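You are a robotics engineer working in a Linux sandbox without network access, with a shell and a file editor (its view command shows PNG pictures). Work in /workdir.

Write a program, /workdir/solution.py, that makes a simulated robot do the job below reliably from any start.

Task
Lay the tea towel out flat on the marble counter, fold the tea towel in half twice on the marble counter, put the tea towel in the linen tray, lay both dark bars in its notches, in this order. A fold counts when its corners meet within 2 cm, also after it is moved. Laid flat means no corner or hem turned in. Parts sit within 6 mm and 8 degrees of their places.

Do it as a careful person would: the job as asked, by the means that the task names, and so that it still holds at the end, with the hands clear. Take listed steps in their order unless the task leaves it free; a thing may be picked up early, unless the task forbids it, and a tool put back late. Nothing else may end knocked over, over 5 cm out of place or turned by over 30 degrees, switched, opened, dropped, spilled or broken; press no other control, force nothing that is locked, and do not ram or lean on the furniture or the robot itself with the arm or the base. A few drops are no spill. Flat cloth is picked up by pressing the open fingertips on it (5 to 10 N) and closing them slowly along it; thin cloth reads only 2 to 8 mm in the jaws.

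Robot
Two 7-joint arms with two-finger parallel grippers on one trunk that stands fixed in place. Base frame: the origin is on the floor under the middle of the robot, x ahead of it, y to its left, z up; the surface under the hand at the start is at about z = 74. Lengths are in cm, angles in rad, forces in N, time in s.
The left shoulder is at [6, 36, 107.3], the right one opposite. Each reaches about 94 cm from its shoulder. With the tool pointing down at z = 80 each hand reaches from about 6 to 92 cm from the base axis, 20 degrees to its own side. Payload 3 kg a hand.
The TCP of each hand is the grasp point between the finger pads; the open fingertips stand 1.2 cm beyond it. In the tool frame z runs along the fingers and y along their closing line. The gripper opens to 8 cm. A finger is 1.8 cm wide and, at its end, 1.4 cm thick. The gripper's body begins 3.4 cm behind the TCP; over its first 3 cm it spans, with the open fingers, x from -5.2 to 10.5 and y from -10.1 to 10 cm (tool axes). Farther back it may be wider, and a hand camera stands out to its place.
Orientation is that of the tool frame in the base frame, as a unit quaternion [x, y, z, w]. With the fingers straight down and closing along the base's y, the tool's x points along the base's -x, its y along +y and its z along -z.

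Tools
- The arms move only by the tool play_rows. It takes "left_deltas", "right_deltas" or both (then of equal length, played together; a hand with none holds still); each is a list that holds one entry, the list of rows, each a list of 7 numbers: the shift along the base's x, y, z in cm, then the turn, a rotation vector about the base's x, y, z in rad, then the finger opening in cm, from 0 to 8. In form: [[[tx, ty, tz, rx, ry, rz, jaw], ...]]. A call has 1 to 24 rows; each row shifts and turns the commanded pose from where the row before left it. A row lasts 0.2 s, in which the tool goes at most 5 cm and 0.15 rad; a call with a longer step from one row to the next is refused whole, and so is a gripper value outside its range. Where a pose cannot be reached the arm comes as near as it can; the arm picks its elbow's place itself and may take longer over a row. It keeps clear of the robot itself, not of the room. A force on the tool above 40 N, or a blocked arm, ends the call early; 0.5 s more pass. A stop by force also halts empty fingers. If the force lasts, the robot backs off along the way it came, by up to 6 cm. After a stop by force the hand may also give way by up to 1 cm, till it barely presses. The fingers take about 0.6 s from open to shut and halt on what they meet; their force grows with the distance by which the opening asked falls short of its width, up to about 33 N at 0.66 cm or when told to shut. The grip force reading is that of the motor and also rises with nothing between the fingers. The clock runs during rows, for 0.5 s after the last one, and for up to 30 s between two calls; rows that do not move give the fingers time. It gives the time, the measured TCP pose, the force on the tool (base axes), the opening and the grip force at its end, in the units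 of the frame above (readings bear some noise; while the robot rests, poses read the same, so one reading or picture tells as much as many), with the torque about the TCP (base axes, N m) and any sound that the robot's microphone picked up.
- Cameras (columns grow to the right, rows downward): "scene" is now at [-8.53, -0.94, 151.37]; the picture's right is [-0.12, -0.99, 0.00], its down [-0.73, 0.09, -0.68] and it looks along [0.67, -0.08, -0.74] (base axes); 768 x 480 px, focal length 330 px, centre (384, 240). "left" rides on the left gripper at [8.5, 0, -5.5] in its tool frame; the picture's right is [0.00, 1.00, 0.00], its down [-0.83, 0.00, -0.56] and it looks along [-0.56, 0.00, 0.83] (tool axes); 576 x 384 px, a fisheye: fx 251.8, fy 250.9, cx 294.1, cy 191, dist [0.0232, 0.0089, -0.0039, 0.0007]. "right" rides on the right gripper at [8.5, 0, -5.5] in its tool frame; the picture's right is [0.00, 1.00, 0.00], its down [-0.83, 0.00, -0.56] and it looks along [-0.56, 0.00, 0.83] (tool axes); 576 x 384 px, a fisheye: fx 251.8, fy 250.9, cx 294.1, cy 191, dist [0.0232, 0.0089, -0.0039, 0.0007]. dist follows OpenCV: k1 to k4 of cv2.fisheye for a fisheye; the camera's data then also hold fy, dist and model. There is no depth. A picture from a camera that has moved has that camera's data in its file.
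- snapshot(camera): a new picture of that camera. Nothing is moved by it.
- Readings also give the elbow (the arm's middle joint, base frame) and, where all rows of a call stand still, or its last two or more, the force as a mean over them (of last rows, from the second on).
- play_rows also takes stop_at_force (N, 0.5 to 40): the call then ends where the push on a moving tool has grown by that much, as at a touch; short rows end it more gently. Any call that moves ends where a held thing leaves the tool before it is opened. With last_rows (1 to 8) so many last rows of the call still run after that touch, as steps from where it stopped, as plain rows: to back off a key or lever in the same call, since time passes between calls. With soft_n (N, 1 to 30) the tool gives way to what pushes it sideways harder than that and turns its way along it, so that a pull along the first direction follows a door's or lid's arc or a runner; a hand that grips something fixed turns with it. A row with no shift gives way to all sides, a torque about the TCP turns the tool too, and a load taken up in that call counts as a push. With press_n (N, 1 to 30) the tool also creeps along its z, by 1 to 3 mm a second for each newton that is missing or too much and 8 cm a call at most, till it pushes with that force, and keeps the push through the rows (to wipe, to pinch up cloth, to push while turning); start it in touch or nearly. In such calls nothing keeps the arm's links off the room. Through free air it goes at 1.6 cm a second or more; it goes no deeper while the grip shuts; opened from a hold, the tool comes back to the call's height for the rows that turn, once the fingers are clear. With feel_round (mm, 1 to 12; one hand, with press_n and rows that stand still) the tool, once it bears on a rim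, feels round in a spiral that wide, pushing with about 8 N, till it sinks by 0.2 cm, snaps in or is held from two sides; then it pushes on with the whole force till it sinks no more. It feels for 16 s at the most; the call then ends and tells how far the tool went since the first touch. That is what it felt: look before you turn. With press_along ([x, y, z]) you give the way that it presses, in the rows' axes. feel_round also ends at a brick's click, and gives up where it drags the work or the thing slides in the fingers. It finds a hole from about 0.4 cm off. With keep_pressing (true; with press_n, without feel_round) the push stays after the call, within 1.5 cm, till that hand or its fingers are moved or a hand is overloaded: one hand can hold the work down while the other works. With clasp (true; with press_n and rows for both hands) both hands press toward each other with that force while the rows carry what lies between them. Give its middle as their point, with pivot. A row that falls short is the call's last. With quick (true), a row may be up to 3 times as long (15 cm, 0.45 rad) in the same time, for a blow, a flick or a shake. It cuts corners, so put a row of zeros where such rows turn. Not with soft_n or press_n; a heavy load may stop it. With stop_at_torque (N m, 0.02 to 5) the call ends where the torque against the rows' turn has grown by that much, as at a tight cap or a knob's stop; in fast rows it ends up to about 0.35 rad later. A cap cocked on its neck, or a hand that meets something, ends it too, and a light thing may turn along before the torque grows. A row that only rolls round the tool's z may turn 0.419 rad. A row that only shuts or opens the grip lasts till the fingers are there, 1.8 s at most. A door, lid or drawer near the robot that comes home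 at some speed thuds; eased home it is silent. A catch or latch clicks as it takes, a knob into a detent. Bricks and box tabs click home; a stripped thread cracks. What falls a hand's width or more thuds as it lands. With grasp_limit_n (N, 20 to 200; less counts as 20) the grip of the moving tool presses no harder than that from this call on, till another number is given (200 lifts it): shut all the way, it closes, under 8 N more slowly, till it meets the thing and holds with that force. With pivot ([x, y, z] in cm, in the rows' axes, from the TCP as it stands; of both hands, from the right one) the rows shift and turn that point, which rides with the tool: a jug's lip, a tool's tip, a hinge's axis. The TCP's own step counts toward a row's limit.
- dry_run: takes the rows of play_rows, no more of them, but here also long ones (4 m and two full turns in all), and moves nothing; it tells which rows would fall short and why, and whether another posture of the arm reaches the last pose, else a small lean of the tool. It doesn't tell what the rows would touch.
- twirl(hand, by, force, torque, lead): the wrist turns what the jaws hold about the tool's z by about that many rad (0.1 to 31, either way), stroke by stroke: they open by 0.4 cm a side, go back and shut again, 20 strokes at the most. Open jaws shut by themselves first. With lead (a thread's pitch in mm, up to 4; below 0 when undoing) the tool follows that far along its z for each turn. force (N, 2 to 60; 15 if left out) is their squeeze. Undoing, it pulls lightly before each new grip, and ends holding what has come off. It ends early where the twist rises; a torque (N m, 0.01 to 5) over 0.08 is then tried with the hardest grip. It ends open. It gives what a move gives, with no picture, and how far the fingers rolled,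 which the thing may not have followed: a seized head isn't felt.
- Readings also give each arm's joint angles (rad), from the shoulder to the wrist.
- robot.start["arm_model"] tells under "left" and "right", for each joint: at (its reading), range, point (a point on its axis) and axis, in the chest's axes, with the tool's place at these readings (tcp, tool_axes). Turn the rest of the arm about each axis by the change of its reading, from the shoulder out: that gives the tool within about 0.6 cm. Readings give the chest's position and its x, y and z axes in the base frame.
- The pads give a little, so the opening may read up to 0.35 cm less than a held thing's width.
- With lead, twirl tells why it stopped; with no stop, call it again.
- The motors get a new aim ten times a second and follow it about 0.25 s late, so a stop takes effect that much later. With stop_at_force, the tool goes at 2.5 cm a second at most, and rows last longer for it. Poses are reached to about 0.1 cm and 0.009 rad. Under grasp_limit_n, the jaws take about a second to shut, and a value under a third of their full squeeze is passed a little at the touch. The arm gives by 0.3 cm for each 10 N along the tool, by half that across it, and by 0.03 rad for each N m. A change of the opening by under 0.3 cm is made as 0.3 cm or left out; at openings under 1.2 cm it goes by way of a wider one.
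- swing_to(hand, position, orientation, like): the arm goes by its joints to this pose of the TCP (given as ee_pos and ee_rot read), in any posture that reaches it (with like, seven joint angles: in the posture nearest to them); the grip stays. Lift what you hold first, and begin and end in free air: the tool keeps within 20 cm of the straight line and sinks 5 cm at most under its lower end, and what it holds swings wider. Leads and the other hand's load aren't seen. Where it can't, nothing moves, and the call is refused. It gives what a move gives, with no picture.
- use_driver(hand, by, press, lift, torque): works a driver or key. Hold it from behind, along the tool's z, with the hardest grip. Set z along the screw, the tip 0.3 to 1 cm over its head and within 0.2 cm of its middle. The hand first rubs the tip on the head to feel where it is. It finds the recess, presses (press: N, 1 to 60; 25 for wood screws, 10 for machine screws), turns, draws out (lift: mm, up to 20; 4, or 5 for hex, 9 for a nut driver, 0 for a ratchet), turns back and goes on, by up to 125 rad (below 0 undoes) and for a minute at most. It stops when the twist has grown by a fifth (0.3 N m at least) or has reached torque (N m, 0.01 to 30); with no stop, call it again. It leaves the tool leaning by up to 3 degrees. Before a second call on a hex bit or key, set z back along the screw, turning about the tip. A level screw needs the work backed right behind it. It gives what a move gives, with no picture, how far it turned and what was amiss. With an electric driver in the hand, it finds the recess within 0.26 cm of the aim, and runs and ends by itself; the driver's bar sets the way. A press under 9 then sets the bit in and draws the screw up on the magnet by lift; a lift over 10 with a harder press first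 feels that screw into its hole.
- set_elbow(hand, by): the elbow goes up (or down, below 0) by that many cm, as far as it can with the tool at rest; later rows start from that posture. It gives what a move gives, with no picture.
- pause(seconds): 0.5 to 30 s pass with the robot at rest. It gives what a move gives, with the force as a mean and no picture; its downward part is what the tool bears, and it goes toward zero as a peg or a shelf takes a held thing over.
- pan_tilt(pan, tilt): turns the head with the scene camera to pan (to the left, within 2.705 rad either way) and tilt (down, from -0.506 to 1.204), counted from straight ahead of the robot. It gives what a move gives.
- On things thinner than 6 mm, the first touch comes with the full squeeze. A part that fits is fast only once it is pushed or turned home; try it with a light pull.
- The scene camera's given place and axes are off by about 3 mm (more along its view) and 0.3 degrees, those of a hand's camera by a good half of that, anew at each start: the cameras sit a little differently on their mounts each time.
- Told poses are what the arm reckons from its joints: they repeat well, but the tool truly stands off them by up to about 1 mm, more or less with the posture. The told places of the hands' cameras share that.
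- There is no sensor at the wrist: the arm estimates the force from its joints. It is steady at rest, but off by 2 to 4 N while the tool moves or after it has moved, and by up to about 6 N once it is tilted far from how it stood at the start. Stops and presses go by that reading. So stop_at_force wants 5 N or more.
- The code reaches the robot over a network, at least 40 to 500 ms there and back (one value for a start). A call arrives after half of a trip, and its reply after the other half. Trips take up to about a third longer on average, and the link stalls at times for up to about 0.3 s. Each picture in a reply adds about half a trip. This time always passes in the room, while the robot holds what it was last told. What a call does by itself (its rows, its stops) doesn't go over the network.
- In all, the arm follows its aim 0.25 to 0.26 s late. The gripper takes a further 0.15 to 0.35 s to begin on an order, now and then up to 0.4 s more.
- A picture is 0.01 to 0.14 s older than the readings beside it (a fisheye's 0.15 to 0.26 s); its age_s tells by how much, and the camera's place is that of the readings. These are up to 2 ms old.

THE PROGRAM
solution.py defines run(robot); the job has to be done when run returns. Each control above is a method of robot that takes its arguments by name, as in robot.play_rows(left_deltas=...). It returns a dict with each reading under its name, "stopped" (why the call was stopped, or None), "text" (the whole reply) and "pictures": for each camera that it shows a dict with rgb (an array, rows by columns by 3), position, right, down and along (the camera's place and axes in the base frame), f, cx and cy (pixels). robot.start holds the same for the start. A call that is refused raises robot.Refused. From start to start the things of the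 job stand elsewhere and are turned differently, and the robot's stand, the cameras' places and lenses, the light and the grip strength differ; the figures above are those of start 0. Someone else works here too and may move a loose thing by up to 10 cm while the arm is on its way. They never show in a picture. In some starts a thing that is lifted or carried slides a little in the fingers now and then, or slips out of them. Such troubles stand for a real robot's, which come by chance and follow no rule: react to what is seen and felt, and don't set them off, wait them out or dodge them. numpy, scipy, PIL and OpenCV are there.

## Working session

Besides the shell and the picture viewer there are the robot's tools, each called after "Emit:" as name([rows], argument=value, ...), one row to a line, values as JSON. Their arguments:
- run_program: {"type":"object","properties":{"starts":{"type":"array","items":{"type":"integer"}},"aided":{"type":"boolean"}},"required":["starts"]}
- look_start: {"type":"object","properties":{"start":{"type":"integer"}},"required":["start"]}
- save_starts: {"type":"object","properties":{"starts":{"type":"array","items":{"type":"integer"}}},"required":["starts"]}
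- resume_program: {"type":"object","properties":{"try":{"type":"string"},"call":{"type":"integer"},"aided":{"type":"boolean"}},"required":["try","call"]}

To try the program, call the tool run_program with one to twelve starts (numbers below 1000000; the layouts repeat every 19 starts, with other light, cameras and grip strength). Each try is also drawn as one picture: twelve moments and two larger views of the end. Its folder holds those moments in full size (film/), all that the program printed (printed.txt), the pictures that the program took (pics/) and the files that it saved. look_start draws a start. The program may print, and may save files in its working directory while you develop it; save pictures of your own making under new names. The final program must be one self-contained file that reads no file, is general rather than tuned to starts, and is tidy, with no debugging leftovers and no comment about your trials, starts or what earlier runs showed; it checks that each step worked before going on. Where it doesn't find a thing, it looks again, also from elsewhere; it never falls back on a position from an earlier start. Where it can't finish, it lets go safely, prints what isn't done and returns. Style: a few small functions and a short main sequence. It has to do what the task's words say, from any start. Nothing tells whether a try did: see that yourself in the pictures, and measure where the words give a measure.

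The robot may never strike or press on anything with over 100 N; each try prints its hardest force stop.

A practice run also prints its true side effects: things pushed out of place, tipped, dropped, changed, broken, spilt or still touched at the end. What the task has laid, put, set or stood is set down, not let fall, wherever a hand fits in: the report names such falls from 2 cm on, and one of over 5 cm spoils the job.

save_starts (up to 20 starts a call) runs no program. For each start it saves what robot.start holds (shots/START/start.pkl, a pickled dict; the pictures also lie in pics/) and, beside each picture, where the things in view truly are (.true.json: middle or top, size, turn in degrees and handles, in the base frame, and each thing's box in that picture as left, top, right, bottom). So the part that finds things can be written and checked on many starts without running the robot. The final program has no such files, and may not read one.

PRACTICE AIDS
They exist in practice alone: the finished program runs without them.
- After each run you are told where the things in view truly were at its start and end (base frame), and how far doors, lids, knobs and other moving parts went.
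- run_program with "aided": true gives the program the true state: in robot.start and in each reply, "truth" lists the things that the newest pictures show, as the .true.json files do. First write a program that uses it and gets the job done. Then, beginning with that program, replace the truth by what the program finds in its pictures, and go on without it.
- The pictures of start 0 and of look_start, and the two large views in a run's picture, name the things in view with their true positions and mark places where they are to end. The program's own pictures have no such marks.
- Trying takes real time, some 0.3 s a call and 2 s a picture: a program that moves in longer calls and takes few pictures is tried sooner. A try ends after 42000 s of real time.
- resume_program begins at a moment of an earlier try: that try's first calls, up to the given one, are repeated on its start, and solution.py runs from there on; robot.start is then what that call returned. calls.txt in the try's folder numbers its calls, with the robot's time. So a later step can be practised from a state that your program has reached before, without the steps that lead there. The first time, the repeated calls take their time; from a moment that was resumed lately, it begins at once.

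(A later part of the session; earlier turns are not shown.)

```bash
cd /workdir; cat src/p4_towel.py src/p5_fold.py dev/x1.py dev/spy.py dev/build.sh; nproc
```

```text
# ---------------------------------------------------------------- spreading the towel

Site = namedtuple("Site", "front left back lane")


def survey(arms):
    """The marble's edges, how far back it is free, and the y of the middle of the towel's place."""
    rough = find_counter(arms.look("scene"))
    arms.move(left=[pose((rough.front + 11, rough.left - 28), 107, 0)],
              right=[pose((rough.front + 11, rough.left - 72), 107, 0)])
    arms.rest(0.5)
    pics = [arms.look(hand) for hand in HANDS]
    fronts = [seen.front for seen in map(find_counter, pics) if seen and abs(seen.front - rough.front - 1.5) < 2.5]
    counter = Counter(max(fronts, default=rough.front + 1.5), rough.left)
    lane, card = np.clip(12, counter.left - 37, counter.left - 26), find_card(pics, counter)
    back = min([counter.front + 45] + [x for x, y in card if y > lane - 24])
    return Site(*counter, back, lane)


def parked(site, hand):
    return pose((site.front + 8, site.lane + {"left": 26, "right": -42}[hand]), 104, 0)


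def view(arms, site, hand, y, z=105):
    """The towel as one hand's camera sees it from over the front of the counter."""
    arms.move(**{hand: [pose((site.front + 10, y), z, 0)]})
    return Cloth(arms.look(hand), site)


def long_edge(corner):
    """The point of the long hem that is pinched to hold a corner."""
    across = left_of(corner.long)
    return Edge(corner.at + INSET * corner.long, corner.long, across * np.sign(across @ corner.short))


def along_hem(corner, toward, margin=0.0):
    """The corner with the hem that runs toward a point taken as its long one."""
    if unit(toward[:2] - corner.at) @ (corner.short - corner.long) > margin:
        return corner._replace(long=corner.short, short=corner.long, reds=corner.reds[::-1])
    return corner


def can_pinch(site, hand, corner):
    spot = over(hand, long_edge(corner), TOUCH)
    return (np.linalg.norm(spot[:2] - SHOULDER[hand][:2]) < 78 and abs(spot[3] - MID_YAW[hand]) < 155
            and site.front + 0.3 < spot[0] < site.back - 9)


def pinch_corners(arms, site, **corners):
    """Hover over the corners, look at them again and pinch them."""
    arms.jaw.update(dict.fromkeys(corners, 6))
    arms.move(**{hand: [over(hand, long_edge(corner), z) for z in (max(arms.at(hand)[2] - 8, 88), 87)]
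                 for hand, corner in corners.items()})
    for hand, corner in corners.items():
        again = fit_corner(Cloth(arms.look(hand), site), *corner[:4])
        if again.misfit > 0.2:
            raise Trouble("the corner is no longer there")
        corners[hand] = again if again.misfit < CLEAR else corner
    arms.pinch(HEM_DEPTH, **{hand: long_edge(corner) for hand, corner in corners.items()})


def pinch_tip(arms, hand, cloth, inward):
    """Take a deep pinch of the cloth's end, from the side opposite to inward."""
    points = cloth.points(cloth.opened(cloth.mask, 2.5))
    depth = points @ inward - (points @ inward).min()
    edge = Edge(points[np.abs(depth - 3) < 1].mean(0) - 3 * inward, -left_of(inward), inward)
    arms.move(**{hand: [over(hand, edge, 88)]})
    arms.pinch(5.5, **{hand: edge})


def abreast(y, span, *points):
    """Paths for both hands, facing each other, through points (x, z, lean)."""
    return {hand: [pose((x, y + side * span / 2), z, -90 * side, lean) for x, z, lean in points]
            for hand, side in zip(HANDS, (1, -1))}


def trail(arms, site, start, end):
    """Hang the towel from the left hand and lay it in a line, so that the corner opposite trails behind."""
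    x, side = site.front + 13, np.sign(end - start)
    arms.move(left=[pose((x, arms.at("left")[1]), 104, arms.here("left")[3]), pose((x, start + 14 * side), 138, -90),
                    pose((x, start), 138, -90)], right=[parked(site, "right")] * 3)
    arms.rest(1)
    arms.move(step=3.5, left=[pose((x, start + 12 * side), 128, -90), pose((x, end), 83, -90)])


def lay_diagonal(arms, site):
    """Lay the towel, held by opposite corners, as a triangle whose free corners point at the robot."""
    span = np.linalg.norm(arms.at("left") - arms.at("right"))
    y, x = min(site.lane + 29, site.left - 5) - span / 2, min(site.front + 30, site.back - 4)
    arms.move(right=[arms.here("right", 82)])
    arms.move(**abreast(y, span, (site.front + 8, 108, 0), (site.front - 1, 102, 0)))
    paths = abreast(y, span, (x - 3, 82, 25), (x, 79, 25))
    paths["right"][-1][2] = 77.5
    arms.move(step=2.5, **paths)
    arms.release(4, "right")


def hem_mate(site, first, held, corners):
    """The corner at the other end of the long hem from the first one, which is held, or None."""
    for corner in corners:
        distance, corner = np.linalg.norm(held[:2] - corner.at), along_hem(corner, held, 0.5)
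        if (sum(corner.reds + first.reds) % 2 and (distance > 37 or corner.reds[1] == first.reds[1])
                and 25 < distance < LONG and can_pinch(site, "right", corner)):
            return corner
    return None


def take_long_hem(arms, site, first):
    """From one corner, get both ends of a long hem into the hands."""
    pinch_corners(arms, site, left=first)
    for _ in range(3):
        trail(arms, site, site.left - 57, site.left - 4)
        cloth = view(arms, site, "right", site.left - 47)
        corners = find_corners(cloth, CLEAR)
        mate = hem_mate(site, first, arms.at("left"), corners)
        if not mate:
            tips = [c for c in corners if arms.at("left")[1] - c.at[1] > 44 and can_pinch(site, "right", c)]
            if tips:
                pinch_corners(arms, site, right=tips[0])
            else:
                pinch_tip(arms, "right", cloth, way(90))
            lay_diagonal(arms, site)
            corners = find_corners(view(arms, site, "right", site.lane - 6), CLEAR)
            mate = hem_mate(site, first, arms.at("left"), corners)
        if mate:
            return pinch_corners(arms, site, right=mate)
    raise Trouble("the second corner does not show")


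def lay_flat(arms, site):
    """Hang the towel by its long hem and lay it down toward the robot."""
    arms.move(**{hand: [arms.here(hand, 86)] for hand in HANDS})
    arms.move(**abreast(site.lane, 33, (site.front + 14, 115, 0)))
    arms.feel(7, **abreast(site.lane, SPAN, (site.front + 14, 115, 0)))
    if arms.at("left")[1] - arms.at("right")[1] < 38:
        raise Trouble("the hands hold a short hem")
    x = site.front + 39
    arms.move(step=3, **abreast(site.lane, SPAN, (x, 113, 10), (x, 110.5, 10)))
    arms.rest(1.5)
    arms.move(step=3.5, **abreast(site.lane, SPAN, (x - 8, 105.5, 10), (x - 33, 79.5, LAY[1]), (x - 35, *LAY)))
    arms.slip_off(way(180), *HANDS)


def put_down(arms, site):
    """Lower what cloth the hands hold on to the counter, and take them clear."""
    spots = {hand: arms.here(hand) for hand in HANDS if arms.holds(hand) and arms.at(hand)[2] > 79}
    for spot in spots.values():
        spot[:2] = site.front + 14, np.clip(spot[1], site.lane - 18, site.lane + 18)
    if spots:
        arms.move(step=3, **{hand: [spot, raised(spot, 79)] for hand, spot in spots.items()})
    arms.release(4, *HANDS, z=92)


def long_hems(corners):
    """The pairs of corners that a long hem joins, each with its left corner first."""
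    for a, b in permutations(corners, 2):
        if a.at[1] > b.at[1] and 38 < np.linalg.norm(a.at - b.at) < LONG + 1.5 and sum(a.reds + b.reds) % 2:
            yield along_hem(a, b.at), along_hem(b, a.at)


def lies_flat(cloth, near, far):
    """Whether two long hems are those of the towel lying flat."""
    a, b, c, d = [corner.at for corner in near + far[::-1]]
    lengths = np.linalg.norm([a - b, c - d, a - d, b - c, a - c, b - d], axis=1)
    s, t = np.mgrid[0.04:0.97:0.02, 0.05:0.96:0.05].reshape(2, -1, 1)
    covered = cloth.at(cloth.mask.astype("f"), (1 - t) * (a + s * (b - a)) + t * (d + s * (c - d))).mean()
    return covered > 0.98 and np.abs(lengths - np.repeat([LONG, SHORT, np.hypot(LONG, SHORT)], 2)).max() < 1.5


def spread(arms, site):
    """Lay the towel out flat and give the corners of its near hem."""
    for _ in range(TRIES):
        try:
            arms.move(right=[parked(site, "right")])
            cloth = view(arms, site, "left", site.lane + 4)
            corners = find_corners(cloth, CLEAR + 0.02)
            hems = sorted(long_hems(corners), key=lambda hem: hem[0].at[0] + hem[1].at[0])
            if len(hems) > 1 and lies_flat(cloth, hems[0], hems[-1]):
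                return hems[0]
            hems = [hem for hem in hems if all(can_pinch(site, *pair) for pair in zip(HANDS, hem))]
            corners = [corner for corner in corners if can_pinch(site, "left", corner)]
            if hems:
                pinch_corners(arms, site, left=hems[0][0], right=hems[0][1])
            elif corners:
                take_long_hem(arms, site, corners[0])
            else:
                pinch_tip(arms, "left", cloth, way(0))
                trail(arms, site, site.left - 5, site.left - 56)
                raise Trouble("no corner shows")
            lay_flat(arms, site)
        except Trouble as trouble:
            print("Spreading the towel again:", trouble)
            put_down(arms, site)
    raise Trouble("the towel is not laid flat")


# ---------------------------------------------------------------- folding

def fold_once(arms, site, near):
    """Fold the near hem on to the far one."""
    pinch_corners(arms, site, left=near[0], right=near[1])
    y, x = (arms.at("left")[1] + arms.at("right")[1]) / 2, site.front + 4
    arms.move(step=2.5, **abreast(y, SPAN, (x - 1, 82, 0), (x, 96, 0)))
    arms.rest(0.5)
    far = {}
    for hand in HANDS:
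        expected = arms.at(hand)[:2] + (17, 0)
        seen = [c for c in find_corners(Cloth(arms.look(hand), site), CLEAR) if np.linalg.norm(c.at - expected) < 7]
        if not seen:
            raise Trouble("the far hem does not show")
        far[hand] = seen[0].at
    along = unit(far["right"] - far["left"])
    print("far", far)
    arms.move(step=2, **{hand: [pose(far[hand] + side * INSET * along - short * left_of(along), z, heading(side * along), lean)
                                for short, z, lean in FOLD1] for hand, side in zip(HANDS, (1, -1))})
    for hand in HANDS: arms.look(hand)
    if SLIP: arms.slip_off(left_of(along), *HANDS)
    else: arms.release(4, *HANDS)
    return far["left"], far["right"]


def fold_again(arms, site, left, right):
    """Fold the left end on to the right one."""
    arms.move(right=[parked(site, "right")])
    view(arms, site, "left", site.lane - 8, 98)
    view(arms, site, "left", site.lane + 14, 98)
    along = unit(right - left)
    start, end = [corner - SHORT / 4 * left_of(along) for corner in (left, right)]
    edge = Edge(start, left_of(along), along)
    yaw = heading(edge.along)
    arms.move(left=[over("left", edge, 90)])
    arms.pinch(HEM_DEPTH + 0.3, left=edge)
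    arms.move(step=2.5, left=[pose(start + 4 * along, 82, yaw), pose(start + 12 * along, 91, yaw)]
              + [pose(end - short * along, z, yaw) for short, z in FOLD2])
    arms.look("left")
    if SLIP: arms.slip_off(along, "left")
    else: arms.release(4, "left")
    view(arms, site, "left", site.lane - 11, 98)
CLEAR, SPAN, TRIES, INSET, HEM_DEPTH = 0.10, 41.2, 3, 1.7, 2.7
LAY = [(76.2, 0), (77, 20)][START % 2]
SLIP = START % 3 > 0
FOLD1 = [(13.5, 90.5, 0), (6.5, 83.5, 0), (2.4, 76.4, 0)] if SLIP else [(13.5, 90.5, -10), (6.5, 83.5, -20), (2.2, 76.6, -20)]
FOLD2 = [(22, 94.5), (8, 83), (2.6, 76.8)]
def trial(robot):
    arms = Arms(robot)
    site = survey(arms); print(np.round(site, 1), LAY, SLIP)
    near = spread(arms, site); print("FLAT")
    fold_again(arms, site, *fold_once(arms, site, near))


# ---- dev wrapper
import builtins, os, sys, traceback
START = int(os.getcwd().split("start")[-1])
def log(*a):
    with open("log.txt", "a") as f: builtins.print(*a, file=f)
def print(*a):
    log("**", *a)
class Spy:
    def __init__(s, robot): s.r = robot; s.start = robot.start; s.Refused = robot.Refused; s.n = 0; s.seen = {}; s.truth = robot.start.get("truth")
    def __getattr__(s, name):
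        def f(**k):
            r = getattr(s.r, name)(**k); s.n += 1
            who = ">".join(fr.name for fr in traceback.extract_stack()[:-1] if fr.filename == f.__code__.co_filename and fr.name not in ("run", "_run", "play", "trial", "spread", "take_long_hem", "pinch_corners", "<listcomp>", "<dictcomp>", "<module>"))
            line = f"{s.n} [{r.get('t', 0):.0f}] {who}"
            if name == "snapshot": line += " " + k["camera"]
            else:
                for h in HANDS:
                    if h + "_deltas" in k: line += f" {h[0].upper()}{np.round(r[h + '_ee_pos'], 1).tolist()} F{np.round(r[h + '_force']).astype(int).tolist()} o{r[h + '_opening']}".replace(", ", ",")
                if r.get("stopped"): line += " STOP " + r["stopped"][:70]
            s.truth = r.get("truth") or s.truth
            for t in r.get("truth") or []:
                if t["name"] == "tea towel":
                    v = f"{t['own_corners']} {t['lies_open']} {t['top_z']}".replace(", ", ",")
                    if v != s.seen.get("t"): line += "\n      T " + v
                    s.seen["t"] = v
            log(line)
            return r
        return f
_find = find_corners
def find_corners(cloth, limit=0.2):
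    cs = _find(cloth, 0.14)
    log("   corners", [(np.round(c.at, 1).tolist(), round(heading(c.long)), c.reds, round(float(c.misfit), 3)) for c in cs[:6]])
    return [c for c in cs if c.misfit < limit]
_fit = fit_corner
def fit_corner(*a):
    c = _fit(*a)
    if sys._getframe(1).f_code.co_name != "find_corners": log("   refit", np.round(c.at, 1).tolist(), round(heading(c.long)), c.reds, round(float(c.misfit), 3))
    return c
_run = globals().get("run")
def run(robot):
    try: (globals().get("trial") or _run)(Spy(robot))
    except Exception:
        log("** " + traceback.format_exc()[-400:].replace("\n", " "))
#!/bin/bash
# build.sh [experiment]  -> solution.py ; "final" leaves the wrapper out
cd /workdir
if [ "$1" = final ]; then cat src/p*.py > solution.py; else cat src/p*.py dev/spy.py ${1:+dev/$1.py} > solution.py; fi
python -m py_compile solution.py && wc -l solution.py
2
```

```bash
cd /workdir; wc -l dev/*.py; for f in dev/e3.py dev/e5.py dev/e9.py dev/e7.py; do echo "== $f"; cat $f; done; cat dev/story.py; cat dev/tools.py
```

```text
  150 dev/base.py
   25 dev/e1.py
   24 dev/e10.py
   20 dev/e2.py
   27 dev/e3.py
   48 dev/e4.py
   39 dev/e5.py
   51 dev/e6.py
   31 dev/e7.py
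   30 dev/e8.py
   35 dev/e9.py
   14 dev/pinches.py
   12 dev/sheet.py
   45 dev/spy.py
   21 dev/story.py
   25 dev/t_corner.py
   52 dev/tools.py
   10 dev/x1.py
   33 dev/x2.py
  692 total
== dev/e3.py
def run(robot):
    b = Bot(robot)
    b.truth = robot.start["truth"]
    cx, cy, _ = b.thing("marble counter")[0]["top"]
    F = cx - 29.5
    tw = b.thing("tea towel")[0]
    C = np.array(tw["own_corners"])
    u = unit(np.array(tw["centre"]) - C[0]); u = Rot.from_euler("z", -10, degrees=True).apply(u)
    g = corner_pinch(b, "left", C[0], u)
    go(b, "up", left=([g[0], g[1], 105], tool(-20)), right=([F+8, cy-35, 105], tool(40)))
    go(b, "hang", left=([F+14, cy+15, 134], tool(-60)))
    go(b, "hang2", step=3, left=([F+14, cy-8, 133], tool(-90)))
    go(b, "lay", step=3, left=([F+14, cy+30, 92], tool(-90)))
    C = go(b, "drag", step=3, left=([F+14, cy+48, 84], tool(-90)))
    go(b, "look", right=([F+12, cy+5, 108], tool(0)))
    b.snap("right"); b.snap("scene")
    g = corner_pinch(b, "right", C[2], unit(C[0] - C[2]))
    go(b, "up", right=([g[0], g[1], 84], tool(90)))
    C = go(b, "both", left=([F+26, cy+45, 108], tool(-90)), right=([F+26, cy-5, 108], tool(90)))
    b.snap("scene")
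    go(b, "front", left=([F+2, cy+45, 106], tool(-90)), right=([F+2, cy-5, 106], tool(90)))
    C = go(b, "lay", step=2.5, left=([F+24, cy+45, 80], tool(-90)), right=([F+24, cy-5, 80], tool(90)))
    b.snap("scene")
    go(b, "down", step=2.5, left=([F+24, cy+45, 77], tool(-90)))
    b.move(n=3, left=(None, None, 4))
    C = go(b, "look", left=([F+12, cy+25, 108], tool(0), 8))
    b.snap("left"); b.snap("scene")
== dev/e5.py
def close(b, hs, w, mode, force):
    z = lambda js: {k + "_deltas": [[[0,0,0,0,0,0,float(j)] for j in js]] for k in hs}
    if mode == "slow":
        b.call("play_rows", **z([w]*2 + list(np.linspace(w, 1.3, int(np.ceil((w-1.3)/.5))+1)[1:])), press_n=force)
        b.call("play_rows", **z([0]))
    elif mode == "slowall":
        b.call("play_rows", **z([w]*2 + list(np.linspace(w, 0, int(np.ceil(w/.5))+1)[1:])), press_n=force)
    elif mode == "fast":
        b.call("play_rows", **z([w]*3), press_n=force)
        b.call("play_rows", **z([0]))
    elif mode == "limit":
        b.call("play_rows", **z([w]*3 + [0]), press_n=force, grasp_limit_n=40)
    for k in hs: b.jaw[k] = 0
def run(robot):
    b = Bot(robot); b.call("pause", seconds=0.5); b.snap("left")
    C = np.array(b.thing("tea towel")[0]["own_corners"])
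    hs = ["left", "right"]
    trials = [("pleat", 3.2, "slow", 7), ("pleat", 5, "slow", 7), ("pleat", 5, "fast", 7), ("pleat", 3.2, "fast", 7),
              ("hem", 4, "slow", 7), ("hem", 4, "fast", 7), ("hem", 6, "slow", 7), ("bias", 3.2, "slow", 7), ("bias", 5, "slow", 7), ("bias", 5, "fast", 7)]
    for n, (kind, w, mode, force) in enumerate(trials):
        t = (0.3, 0.75, 0.52)[n % 3]
        G = {}
        for h, (a, c), s in (("left", (0, 3), -1), ("right", (1, 2), 1)):
            p = C[a] + (C[c] - C[a]) * t; p[2] = 0
            ins, yaw = {"pleat": (1.0, 90 * s), "hem": (0.3, 0), "bias": (3.5, 45 * s)}[kind]
            G[h] = (p + [0, s * ins, 0], tool(yaw))
        up = lambda z, j, dy=0: {h: (G[h][0] + [0, dy * (1 if h == "left" else -1), z], G[h][1], j) for h in hs}
        b.move(**up(78, w)); b.move(step=1.5, **up(75.4, w))
        t0 = b.last["t"]
        close(b, hs, w, mode, force)
        res = [(b.last[h + "_opening"], b.last[h + "_grip_force"], b.last[h + "_ee_pos"][2], b.last[h + "_force"][2]) for h in hs]
        t1 = b.last["t"] - t0
        b.move(step=1.5, **up(78.5, 0))
        builtins.print(n, kind, w, mode, round(t1, 1), res, [(b.last[h + "_opening"], b.last[h + "_grip_force"]) for h in hs], (b.last["stopped"] or "")[:60])
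        for h in hs: b.snap(h)
        b.move(step=1.5, **up(76, 0)); b.move(**up(76, 5)); b.move(**up(80, 5))
        C2 = b.corners()
        if C2 is not None: C = C2
    go(b, "look", left=([48, 16, 108], tool(0), 8), right=([48, -19, 108], tool(0), 8)); b.snap("left")
== dev/e9.py
def show(b):
    b.call("pause", seconds=0.5); b.snap("right")
    t = b.thing("tea towel")[0]; builtins.print(t["own_corners"], t["top_z"], t["lies_open"])
def scoop(b, h, p, inward, yaw, w, tilt, force=7, keep=1.0):
    inward = np.array(inward, float)
    R = Rot.from_rotvec(np.cross(inward, [0, 0, 1]) * np.radians(tilt)) * tool(yaw)
    b.move(**{h: ([p[0], p[1], 81], R, w)}); b.move(step=2.5, **{h: ([p[0], p[1], 75.6], R, w)})
    js = np.linspace(w, 1.4, 7)
    rows = [[0,0,0,0,0,0,float(w)]] * 2 + [[*map(float, inward * keep * (js[0] - js[1]) / 2), 0, 0, 0, float(j)] for j in js[1:]]
    b.call("play_rows", **{h + "_deltas": [rows]}, press_n=force); b.note("press"); b.snap(h)
    b.call("play_rows", **{h + "_deltas": [[[0,0,0,0,0,0,0.0]]]}); b.note("shut"); b.jaw[h] = 0; b.snap(h)

def run(robot):
    b = Bot(robot); b.call("pause", seconds=0.5)
    tx, ty = 68.5, -42.0
    b.move(left=([48, 40, 100],), right=([51.7, 5, 95], tool(0), 6))
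    if MODE == "spine":
        scoop(b, "right", [52.2, 9.6], [0, -1, 0], 0, 8, 2)
        x, y, _ = b.pos("right"); R = tool(0)
        curve(b, right=[([x, y + 1, 80], R), ([x, y, 90], R), ([x, y - 6, 100], R)]); b.snap("right"); b.snap("scene")
        R = tool(90)
        curve(b, right=[([tx + 10, ty + 14, 101], ry(20) * R), ([tx + 19, ty, 101], ry(30) * R), ([tx + 19, ty, 95], ry(30) * R)], step=3); b.call("pause", seconds=1); b.snap("right"); b.snap("scene")
        curve(b, right=[([tx + 10, ty, 94], ry(30) * R), ([tx + 1, ty, 86], ry(25) * R)], step=2); b.snap("right")
        curve(b, right=[([tx - 4, ty, 81], ry(15) * R), ([tx - 8, ty, 77.5], ry(0) * R)], step=2); b.snap("right")
    else:
        scoop(b, "right", [45.8, 1.3], [1, 0, 0], 90, 7, 2)
        x, y, _ = b.pos("right"); R = tool(90)
        curve(b, right=[([x - 1, y, 80], R), ([x, y, 88], R), ([x + 5, y, 96], R)]); b.snap("right"); b.snap("scene")
        R = tool(180)
        curve(b, right=[([tx - 6, ty + 22, 96], tool(135)), ([tx, ty + 18, 96], R), ([tx, ty + 18, 90.5], R)], step=3); b.call("pause", seconds=1); b.snap("right"); b.snap("scene")
        curve(b, right=[([tx, ty + 8, 90], R), ([tx, ty, 85], R)], step=2); b.snap("right")
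        curve(b, right=[([tx, ty - 4, 81], R), ([tx, ty - 6.5, 77.5], R)], step=2); b.snap("right")
    b.move(right=(None, None, 4)); b.note("open"); b.corners(); b.snap("right")
    b.move(right=(b.pos("right") + [0, 0, 9],))
    b.move(right=([tx - 6, ty, 102], tool(0), 4)); show(b)
== dev/e7.py
def show(b):
    b.call("pause", seconds=0.5); b.snap("right")
    for n in ("tea towel", "linen tray", "dark bar"):
        for t in b.thing(n): builtins.print({k: v for k, v in t.items() if k in ("centre", "own_corners", "yaw", "tilt", "top_z")})
def run(robot):
    b = Bot(robot); b.call("pause", seconds=0.5)
    tx, ty = 68.4, -42.0
    b.move(left=([46, 35, 106],), right=([48, -8, 95], tool(0), 5)); b.snap("right")
    hem_pinch(b, {"right": ([51.8, -9.3, 0], tool(0))}, w=5, z=75.6)
    R = tool(0)
    curve(b, right=[([51.8, -8, 80], R), ([51.8, -1, 90], R), ([51.8, 6, 100], R), ([51.8, 6, 104], R)]); b.snap("right"); b.snap("scene"); b.snap("left")
    R = tool(-90)
    curve(b, right=[([tx + 9, ty, 104], R)], step=3); b.call("pause", seconds=1); b.snap("right"); b.snap("scene")
    curve(b, right=[([tx + 12, ty, 97], R), ([tx + 9, ty, 94], R), ([tx + 1, ty, 88], R)], step=2); b.snap("right")
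    curve(b, right=[([tx - 6, ty, 82], R), ([tx - 9.3, ty, 78], R)], step=2); b.snap("right")
    b.move(right=(None, None, 3)); b.note("open"); b.corners(); b.snap("right")
    b.move(right=([tx - 9.3, ty, 86],))
    b.move(right=([tx - 6, ty, 102], tool(0), 4)); show(b)
    bars = sorted({tuple(t["centre"]): t for t in b.thing("dark bar")}.values(), key=lambda t: -t["centre"][0])
    for t, nx, off in zip(bars, (tx + 6, tx - 6), (0, 0.35)):
        x, y, _ = t["centre"]; R = tool((t["yaw"] % 180) - 180)
        b.move(right=([x, y, 84], R, 3.6)); b.snap("right")
        b.move(step=2.5, right=([x, y, 75.6], R, 3.6)); b.note("down")
        b.move(right=(None, None, 0)); b.note("grip"); b.snap("right")
        b.move(right=([x, y, 86],)); b.move(right=([nx + off, ty, 84], tool(-90))); b.move(right=([nx + off, ty, 81], tool(-90))); b.call("pause", seconds=0.5); b.snap("right")
        b.move(step=.6, right=([nx + off, ty, 78.2], tool(-90)), opts=dict(stop_at_force=6)); b.note("seat"); b.snap("right")
        if off:
            r = b.call("play_rows", right_deltas=[[[0,0,0,0,0,0,0]] * 2 + [[-.1,0,0,0,0,0,0]] * 8], press_n=5, soft_n=4); b.note("slide"); print(r["text"])
            b.snap("right")
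        b.move(right=(None, None, 3.2)); b.move(right=(b.pos("right") + [0, 0, 6],))
    b.move(right=([tx - 6, ty, 102], tool(0), 8)); show(b)
import sys,re,glob,numpy as np
# one line a try: the sequence of steps with outcomes
for d in sorted(glob.glob(f'runs/{int(sys.argv[1]):03d}_start*'),key=lambda s:int(s.split('start')[1])):
    L=open(d+'/log.txt').read().split('\n'); T=None; out=[]; last=''
    for i,l in enumerate(L):
        if l.startswith('      T'): T=np.array(eval(l.split()[1])); op=l.split()[2]
        elif l.startswith('**'):
            m=re.sub(r'np\.float64|array','',l[3:]); out.append('{'+(m[-70:] if 'Error' in m or 'Trouble' in m else m.replace('Spreading the towel again: ','')[:int(sys.argv[2]) if len(sys.argv)>2 else 45])+'}')
        elif l[:1].isdigit():
            n,t,who=l.split()[:3]
            if re.search(r'(^|>)pinch$',who) and re.search(r' o0[.\d]*',l):
                s=''
                for h,p,o in re.findall(r' ([LR])(\[[^]]*\]) F\S+ o([\d.]+)',l):
                    p=np.array(eval(p)); k=np.linalg.norm(T-p,axis=1).argmin(); s+=f'{h}c{k}({np.linalg.norm((T[k]-p)[:2]):.0f},{o})'
                out.append(f"{n}{'tip' if 'tip' in who else ''}:{s}")
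            for w in ('trail','lay_diagonal','lay_flat'):
                if who.startswith(w) and not last.startswith(w): out.append({'trail':'~','lay_diagonal':'△','lay_flat':'LAY'}[w])
            if who.endswith('view>look') and last.startswith('view') and out and out[-1]=='LAY': out[-1]=f'LAY{n}={op}'
            if 'STOP' in l: out.append(f"!{n}:{l.split('STOP')[1].split(':')[-1][:32]}")
            last=who
    print(d[9:].replace('start','s'),t,' '.join(out))
import cv2,numpy as np,json,pickle,glob,os,sys
def proj(c,P):
    d=np.asarray(P,float)-c['position']
    x,y,z=d@c['right'],d@c['down'],d@c['along']
    if 'dist' in c:
        r=np.maximum(np.hypot(x,y),1e-9);th=np.arctan2(r,z);k=c['dist']
        td=th*(1+k[0]*th**2+k[1]*th**4+k[2]*th**6+k[3]*th**8)
        return np.stack([c['cx']+c['f']*td*x/r,c['cy']+c['fy']*td*y/r],-1)
    return np.stack([c['cx']+c['f']*x/z,c['cy']+c['f']*y/z],-1)
def load(p):
    p=p[:-4] if p.endswith('.png') else p
    c=json.load(open(p+'.json'))
    for k in('position','right','down','along','dist'):
        if k in c:c[k]=np.array(c[k],float)
    c['rgb']=cv2.imread(p+'.png')[...,::-1].copy()
    return c
def top(c,x0,x1,y0,y1,s,z=74.1):
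    X,Y=np.meshgrid(x1-np.arange(int((x1-x0)*s))/s,y1-np.arange(int((y1-y0)*s))/s,indexing='ij')
    uv=proj(c,np.stack([X,Y,np.full_like(X,z)],-1)).astype('f')
    return cv2.remap(c['rgb'][...,::-1].copy(),uv[...,0],uv[...,1],cv2.INTER_CUBIC)
def truth(i,name):
    out=[]
    for c in('scene','left','right'):
        for x in json.load(open(f'/workdir/shots/{i}/pics/000_{c}.true.json'))['things']:
            x.pop('box',None)
            if x['name']==name and x not in out: out.append(x)
    return out
def grid(ims,n):
    h=max(i.shape[0] for i in ims);w=max(i.shape[1] for i in ims)
    ims=[cv2.copyMakeBorder(i,0,h-i.shape[0],0,w-i.shape[1],0) for i in ims]
    while len(ims)%n: ims.append(ims[0]*0)
    return np.vstack([np.hstack(ims[i:i+n]) for i in range(0,len(ims),n)])
def picpath(spec):
    """'14.1.8' -> picture of call 8 in run 14, start 1"""
    r,s,c=map(int,spec.split('.')); d=f'/workdir/runs/{r:03d}_start{s}'
    looks=[int(l.split()[0]) for l in open(d+'/log.txt') if '>look ' in l or ' look ' in l]
    ps=sorted((p for p in glob.glob(d+'/pics/*.png') if not os.path.basename(p).startswith('000')),key=lambda p:int(os.path.basename(p).split('_')[0]))
    return ps[len(ps)-len(looks)+looks.index(c)]
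def true_corners(spec):
    r,s,c=map(int,spec.split('.')); T=None; seen=False
    for l in open(f'/workdir/runs/{r:03d}_start{s}/log.txt'):
        if l[0].isdigit():
            if seen: break
            seen=int(l.split()[0])==c
        if l.startswith('      T'): T=np.array(eval(l.split()[1]))
    return T
def layout(i):
    t=truth(i%19,'marble counter')[0]['top']; return t[0]-29.5,t[1]
def survey_white(spec,cam):
    r,s,c=map(int,spec.split('.'))
    ds=[d for d in sorted(glob.glob(f'/workdir/runs/*_start{s}')) if int(os.path.basename(d)[:3])<=r and glob.glob(d+f'/pics/00[45]_{cam}.png')]
    return load(glob.glob(ds[-1]+f'/pics/00[45]_{cam}.png')[0])['rgb']
```

```bash
cd /workdir; python dev/story.py 016; ls runs/016_start10 runs/016_start10/pics | head -60; cat shots/0/pics/000_scene.true.json | head -c 2500
```

```text
s0 [186] {[45. 42. 82. 12.] (76.2, 0) False} 13:Lc0(3,0.64) ~ 23:Rc1(4,0.2) LAY !26: the force on the tool changed b {the hands hold a short hem} 37:Lc3(0,0.0) {the pinch caught no cloth} 47:Lc3(1,0.22) ~ 56tip:Rc2(2,0.27) △ ~ 72tip:Rc2(2,0.33) △ 84:Rc2(3,0.0) {the pinch caught no cloth} {wel is not laid flat") <run_path>.Trouble: the towel is not laid flat }
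s1 [72] {[35.2 51.8 71.9 14.8] (77, 20) True} !13: the force on the tool passed it ~ 24:Rc2(7,0.18) LAY {the left hand did not get where it was sent} {ent") <run_path>.Trouble: the left hand did not get where it was sent }
s2 [109] {[40.2 46.5 79.8 12. ] (76.2, 0) True} 13:Lc0(3,0.25) ~ 23:Rc2(5,0.8) △ !24: the held thing left the tool; t {stopped in row 2 (right hand): the held thing} 36:Lc0(10,0.17)Rc2(5,0.65) LAY49=0.26 54:Lc0(8,0.0) {the pinch caught no cloth} {wel is not laid flat") <run_path>.Trouble: the towel is not laid flat }
s3 [84] {[40.2 41.2 80.6 12. ] (77, 20) False} 13:Lc0(3,0.0) {the pinch caught no cloth} 23:Lc0(3,0.2) ~ 33:Rc1(3,0.0) {the pinch caught no cloth} 44:Lc1(3,0.0) {the pinch caught no cloth} {wel is not laid flat") <run_path>.Trouble: the towel is not laid flat }
s5 [184] {[45.2 42.2 85.9 12. ] (77, 20) True} 13:Lc0(3,0.73) ~ 23:Rc2(7,0.0) {the pinch caught no cloth} 35:Lc0(9,0.73)Rc2(8,0.0) {the pinch caught no cloth} 45:Lc0(8,0.22) ~ 54tip:Rc2(3,0.25) △ ~ 71:Rc2(3,0.31) LAY {wel is not laid flat") <run_path>.Trouble: the towel is not laid flat }
s7 [87] {[30.5 37.  72.4 11. ] (77, 20) True} 13:Lc0(4,0.24) ~ 23:Rc2(5,0.22) △ 35:Rc1(4,0.11) LAY {the left hand did not get where it was sent} {ent") <run_path>.Trouble: the left hand did not get where it was sent }
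s9 [52] {[35.  52.  65.7 15. ] (77, 20) False} 13:Lc0(3,0.0) {the pinch caught no cloth} 23:Lc0(3,0.0) {the pinch caught no cloth} 33:Lc0(3,0.0) {the pinch caught no cloth} {wel is not laid flat") <run_path>.Trouble: the towel is not laid flat }
s10 [162] {[45.2 51.2 84.5 14.2] (76.2, 0) True} 13:Lc0(3,0.0) {the pinch caught no cloth} 23:Lc0(3,0.24) ~ 32tip:Rc2(5,0.24) △ 44:Rc1(3,0.62) LAY57=0.97 {FLAT} 63:Lc0(3,0.24)Rc1(3,0.22) {far {'left': ([67.84898359, 36.44092404]), 'r} 83:Lc0(8,0.86) !84: the held thing left the tool; t {>.Trouble: stopped in row 4 (left hand): the held thing left the tool }
s13 [0] {[50.2 51.  89.9 14. ] (77, 20) True} 13:Lc0(3,0.22) ~ 22tip:Rc2(5,0.3) △ ~ 38tip:Rc2(5,0.67) △ ~ 54tip:Rc2(5,0.55) △ {the second corner does not show} 71:Lc3(3,0.3) ~ 80tip:Rc1(7,0.26) △ 92:Rc2(3,0.22) LAY105=0.98 {FLAT} !111: the force on the tool passed it {far hem does not show") <run_path>.Trouble: the far hem does not show }
s15 [145] {[50.2 56.8 88.3 19.8] (77, 20) False} 13:Lc0(3,0.24) ~ 22tip:Rc2(4,0.65) △ !25: the force on the tool passed it {stopped in row 24 (right hand): the force on } 36:Lc3(3,0.19) ~ 45tip:Rc1(5,0.71) △ !48: the force on the tool passed it {stopped in row 23 (right hand): the force on } 59:Lc0(2,0.78) ~ !60: the held thing left the tool; t {stopped in row 4 (left hand): the held thing } {wel is not laid flat") <run_path>.Trouble: the towel is not laid flat }
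runs/016_start10:
calls.txt
film
film.png
log.txt
pics
printed.txt
solution.py

runs/016_start10/pics:
000_left.json
000_left.png
000_right.json
000_right.png
000_scene.json
000_scene.png
001_scene.json
001_scene.png
004_left.json
004_left.png
005_right.json
005_right.png
009_left.json
009_left.png
011_left.json
011_left.png
021_left.json
021_left.png
024_left.json
024_left.png
035_right.json
035_right.png
050_right.json
050_right.png
053_right.json
053_right.png
074_left.json
074_left.png
077_left.json
077_left.png
078_right.json
078_right.png
085_left.json
085_left.png
086_right.json
086_right.png
089_left.json
089_left.png
090_right.json
090_right.png
099_left.json
099_left.png
101_left.json
101_left.png
{"time_s": 0.0, "things": [{"name": "tea towel", "centre": [66.6, 24.0, 76.1], "corners": [[51.0, 19.4, 74.1], [57.3, 14.7, 74.2], [79.5, 32.3, 75.3], [73.3, 34.6, 74.4]], "top_z": 81.4, "own_corners": [[51.0, 19.4, 74.1], [65.8, 16.9, 74.1], [74.7, 32.6, 74.1], [68.4, 25.5, 81.4]], "lies_open": 0.22, "box": [247, 209, 307, 275]}, {"name": "marble counter", "top": [75.0, -9.0, 74.0], "size": [101.0, 59.0], "yaw": 90.0}, {"name": "linen tray", "top": [73.5, -47.0, 74.8], "size": [21.6, 26.8], "yaw": -90.0}, {"name": "dark bar", "centre": [51.5, -42.7, 74.8], "size": [24.4, 1.6, 1.6], "yaw": -93.0, "tilt": 0, "foot_top_z": [74.0, 75.6], "box": [457, 247, 538, 258]}, {"name": "dark bar", "centre": [56.5, -46.5, 74.8], "size": [24.4, 1.6, 1.6], "yaw": -92.0, "tilt": 0, "foot_top_z": [74.0, 75.6], "box": [464, 233, 542, 245]}, {"name": "wing nut", "centre": [55.0, 47.5, 75.2], "size": [4.2, 1.7, 2.3], "yaw": -120.0, "tilt": 0, "foot_top_z": [74.0, 76.3], "box": [183, 267, 196, 276]}, {"name": "thick washer", "centre": [66.5, 48.5, 74.4], "size": [2.5, 2.5, 0.8], "yaw": -90.0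, "tilt": 0, "foot_top_z": [74.0, 74.8], "box": [193, 240, 203, 248]}, {"name": "pusher block", "centre": [74.0, 47.5, 75.8], "size": [4.0, 4.0, 3.6], "yaw": -90.0, "tilt": 0, "foot_top_z": [74.0, 77.6], "box": [196, 215, 214, 232]}, {"name": "linen tray", "centre": [73.5, -47.0, 76.3], "size": [22.8, 28.0, 4.6], "yaw": -90.0, "tilt": 0, "foot_top_z": [74.0, 78.6], "box": [445, 172, 539, 237]}, {"name": "wing nut", "centre": [59.5, 54.5, 75.2], "size": [4.2, 1.7, 2.3], "yaw": -70.0, "tilt": 0, "foot_top_z": [74.0, 76.3], "box": [160, 257, 177, 266]}]}
```

View /workdir/runs/016_start13/film.png

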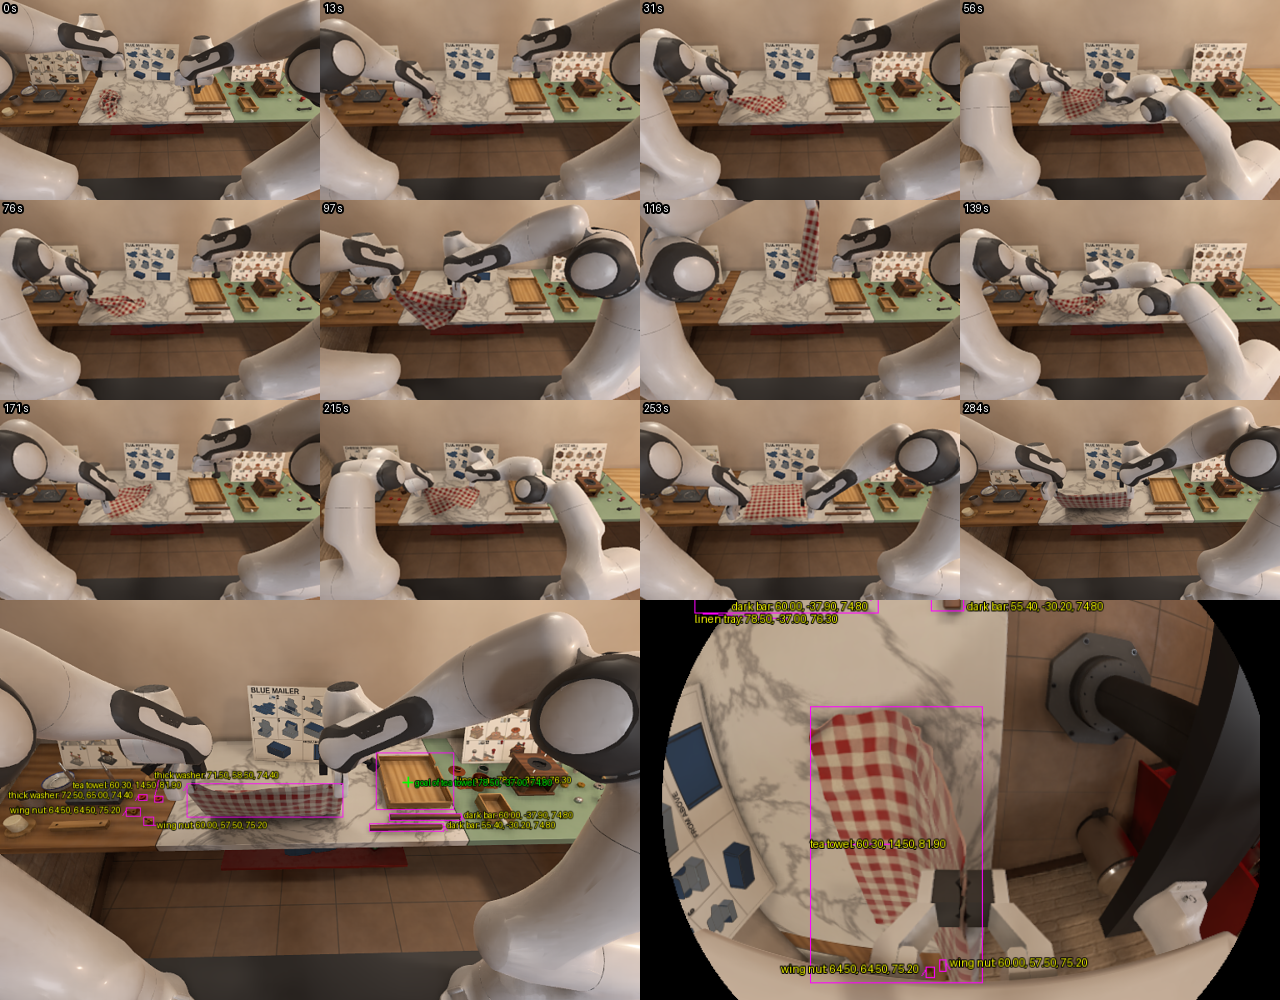

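View /workdir/start0/pics/000_scene.png

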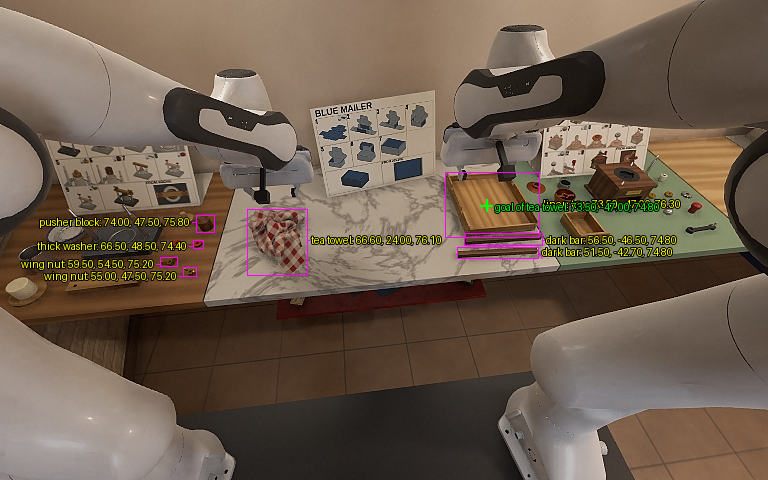

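```bash
cd /workdir; cat dev/t_corner.py; for s in 13 0 5 10 7; do echo == $s; grep -n "view>look" runs/016_start$s/log.txt | awk '{print $1,$3,$4}' | tr '\n' ';' | sed 's/[0-9]*://g; s/view>look //g'; echo; done
```

```text
import sys,time;sys.path.insert(0,'/workdir/dev')
from tools import *
for f in ('p0_head','p1_see','p2_things'): exec(open(f'/workdir/src/{f}.py').read())
def get(spec):
    p=picpath(spec); c=load(p); F,cy=layout(int(spec.split('.')[1]))
    return balanced(c,marble_white(survey_white(spec,p[:-4].split('_')[-1]))),Counter(F-.3,cy+50.5)
def draw(c,plan,cs,T,tag,raw=True):
    im=cv2.applyColorMap((plan.tone*255).astype('u1'),cv2.COLORMAP_BONE)
    if raw:
        uv=proj(c,np.stack([plan.x,plan.y,0*plan.x+74.1],-1)).astype('f'); im=cv2.remap(c['rgb'][...,::-1].copy(),uv[...,0],uv[...,1],1)
    P=lambda p:tuple(np.round((p[:2]-plan.low)*plan.res).astype(int)[::-1].tolist())
    for k in cs:
        cv2.line(im,P(k.at),P(k.at+5*k.long),(0,255,0),1);cv2.line(im,P(k.at),P(k.at+3*k.short),(255,0,0),1)
    for t in T: cv2.circle(im,P(t),5,(255,255,0) if t[2]<74.5 else (255,0,255),1)
    im=im[::-1,::-1].copy()
    for k in cs:
        x,y=P(k.at); cv2.putText(im,f'{k.reds[0]}{k.reds[1]} {k.misfit*100:.0f}',(im.shape[1]-x-14,im.shape[0]-y+16),0,.38,(0,255,255),1)
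    cv2.putText(im,tag,(13,47),0,.4,(0,255,0),1)
    return im[35:-15,10:-60]
if __name__=='__main__':
    ims=[]
    for spec in sys.argv[2:]:
        c,counter=get(spec); plan=Cloth(c,counter); cs=find_corners(plan,.11); T=true_corners(spec)
        for m in sys.argv[1]: ims.append(draw(c,plan,cs,T,spec,m=='r'))
    cv2.imwrite('/workdir/v/a.png',grid(ims,4))
== 13
8 left;18 right;29 right;34 right;45 right;50 right;61 right;66 left;76 right;87 right;105 left;
== 0
8 left;18 right;32 left;42 left;52 right;63 right;68 right;79 right;
== 5
8 left;18 right;29 left;40 left;50 right;61 right;66 right;
== 10
8 left;18 left;28 right;39 right;57 left;77 fold_again>left;79 fold_again>left;
== 7
8 left;18 right;30 right;
```

```bash
cd /workdir; python dev/t_corner.py r 16.13.18 16.13.29 16.13.34 16.13.45 16.13.50 16.13.61 16.0.52 16.0.63 16.0.68 16.0.79 16.5.50 16.5.61 16.10.28 16.10.39 16.7.18 16.7.30
```

```text
(no output)
```

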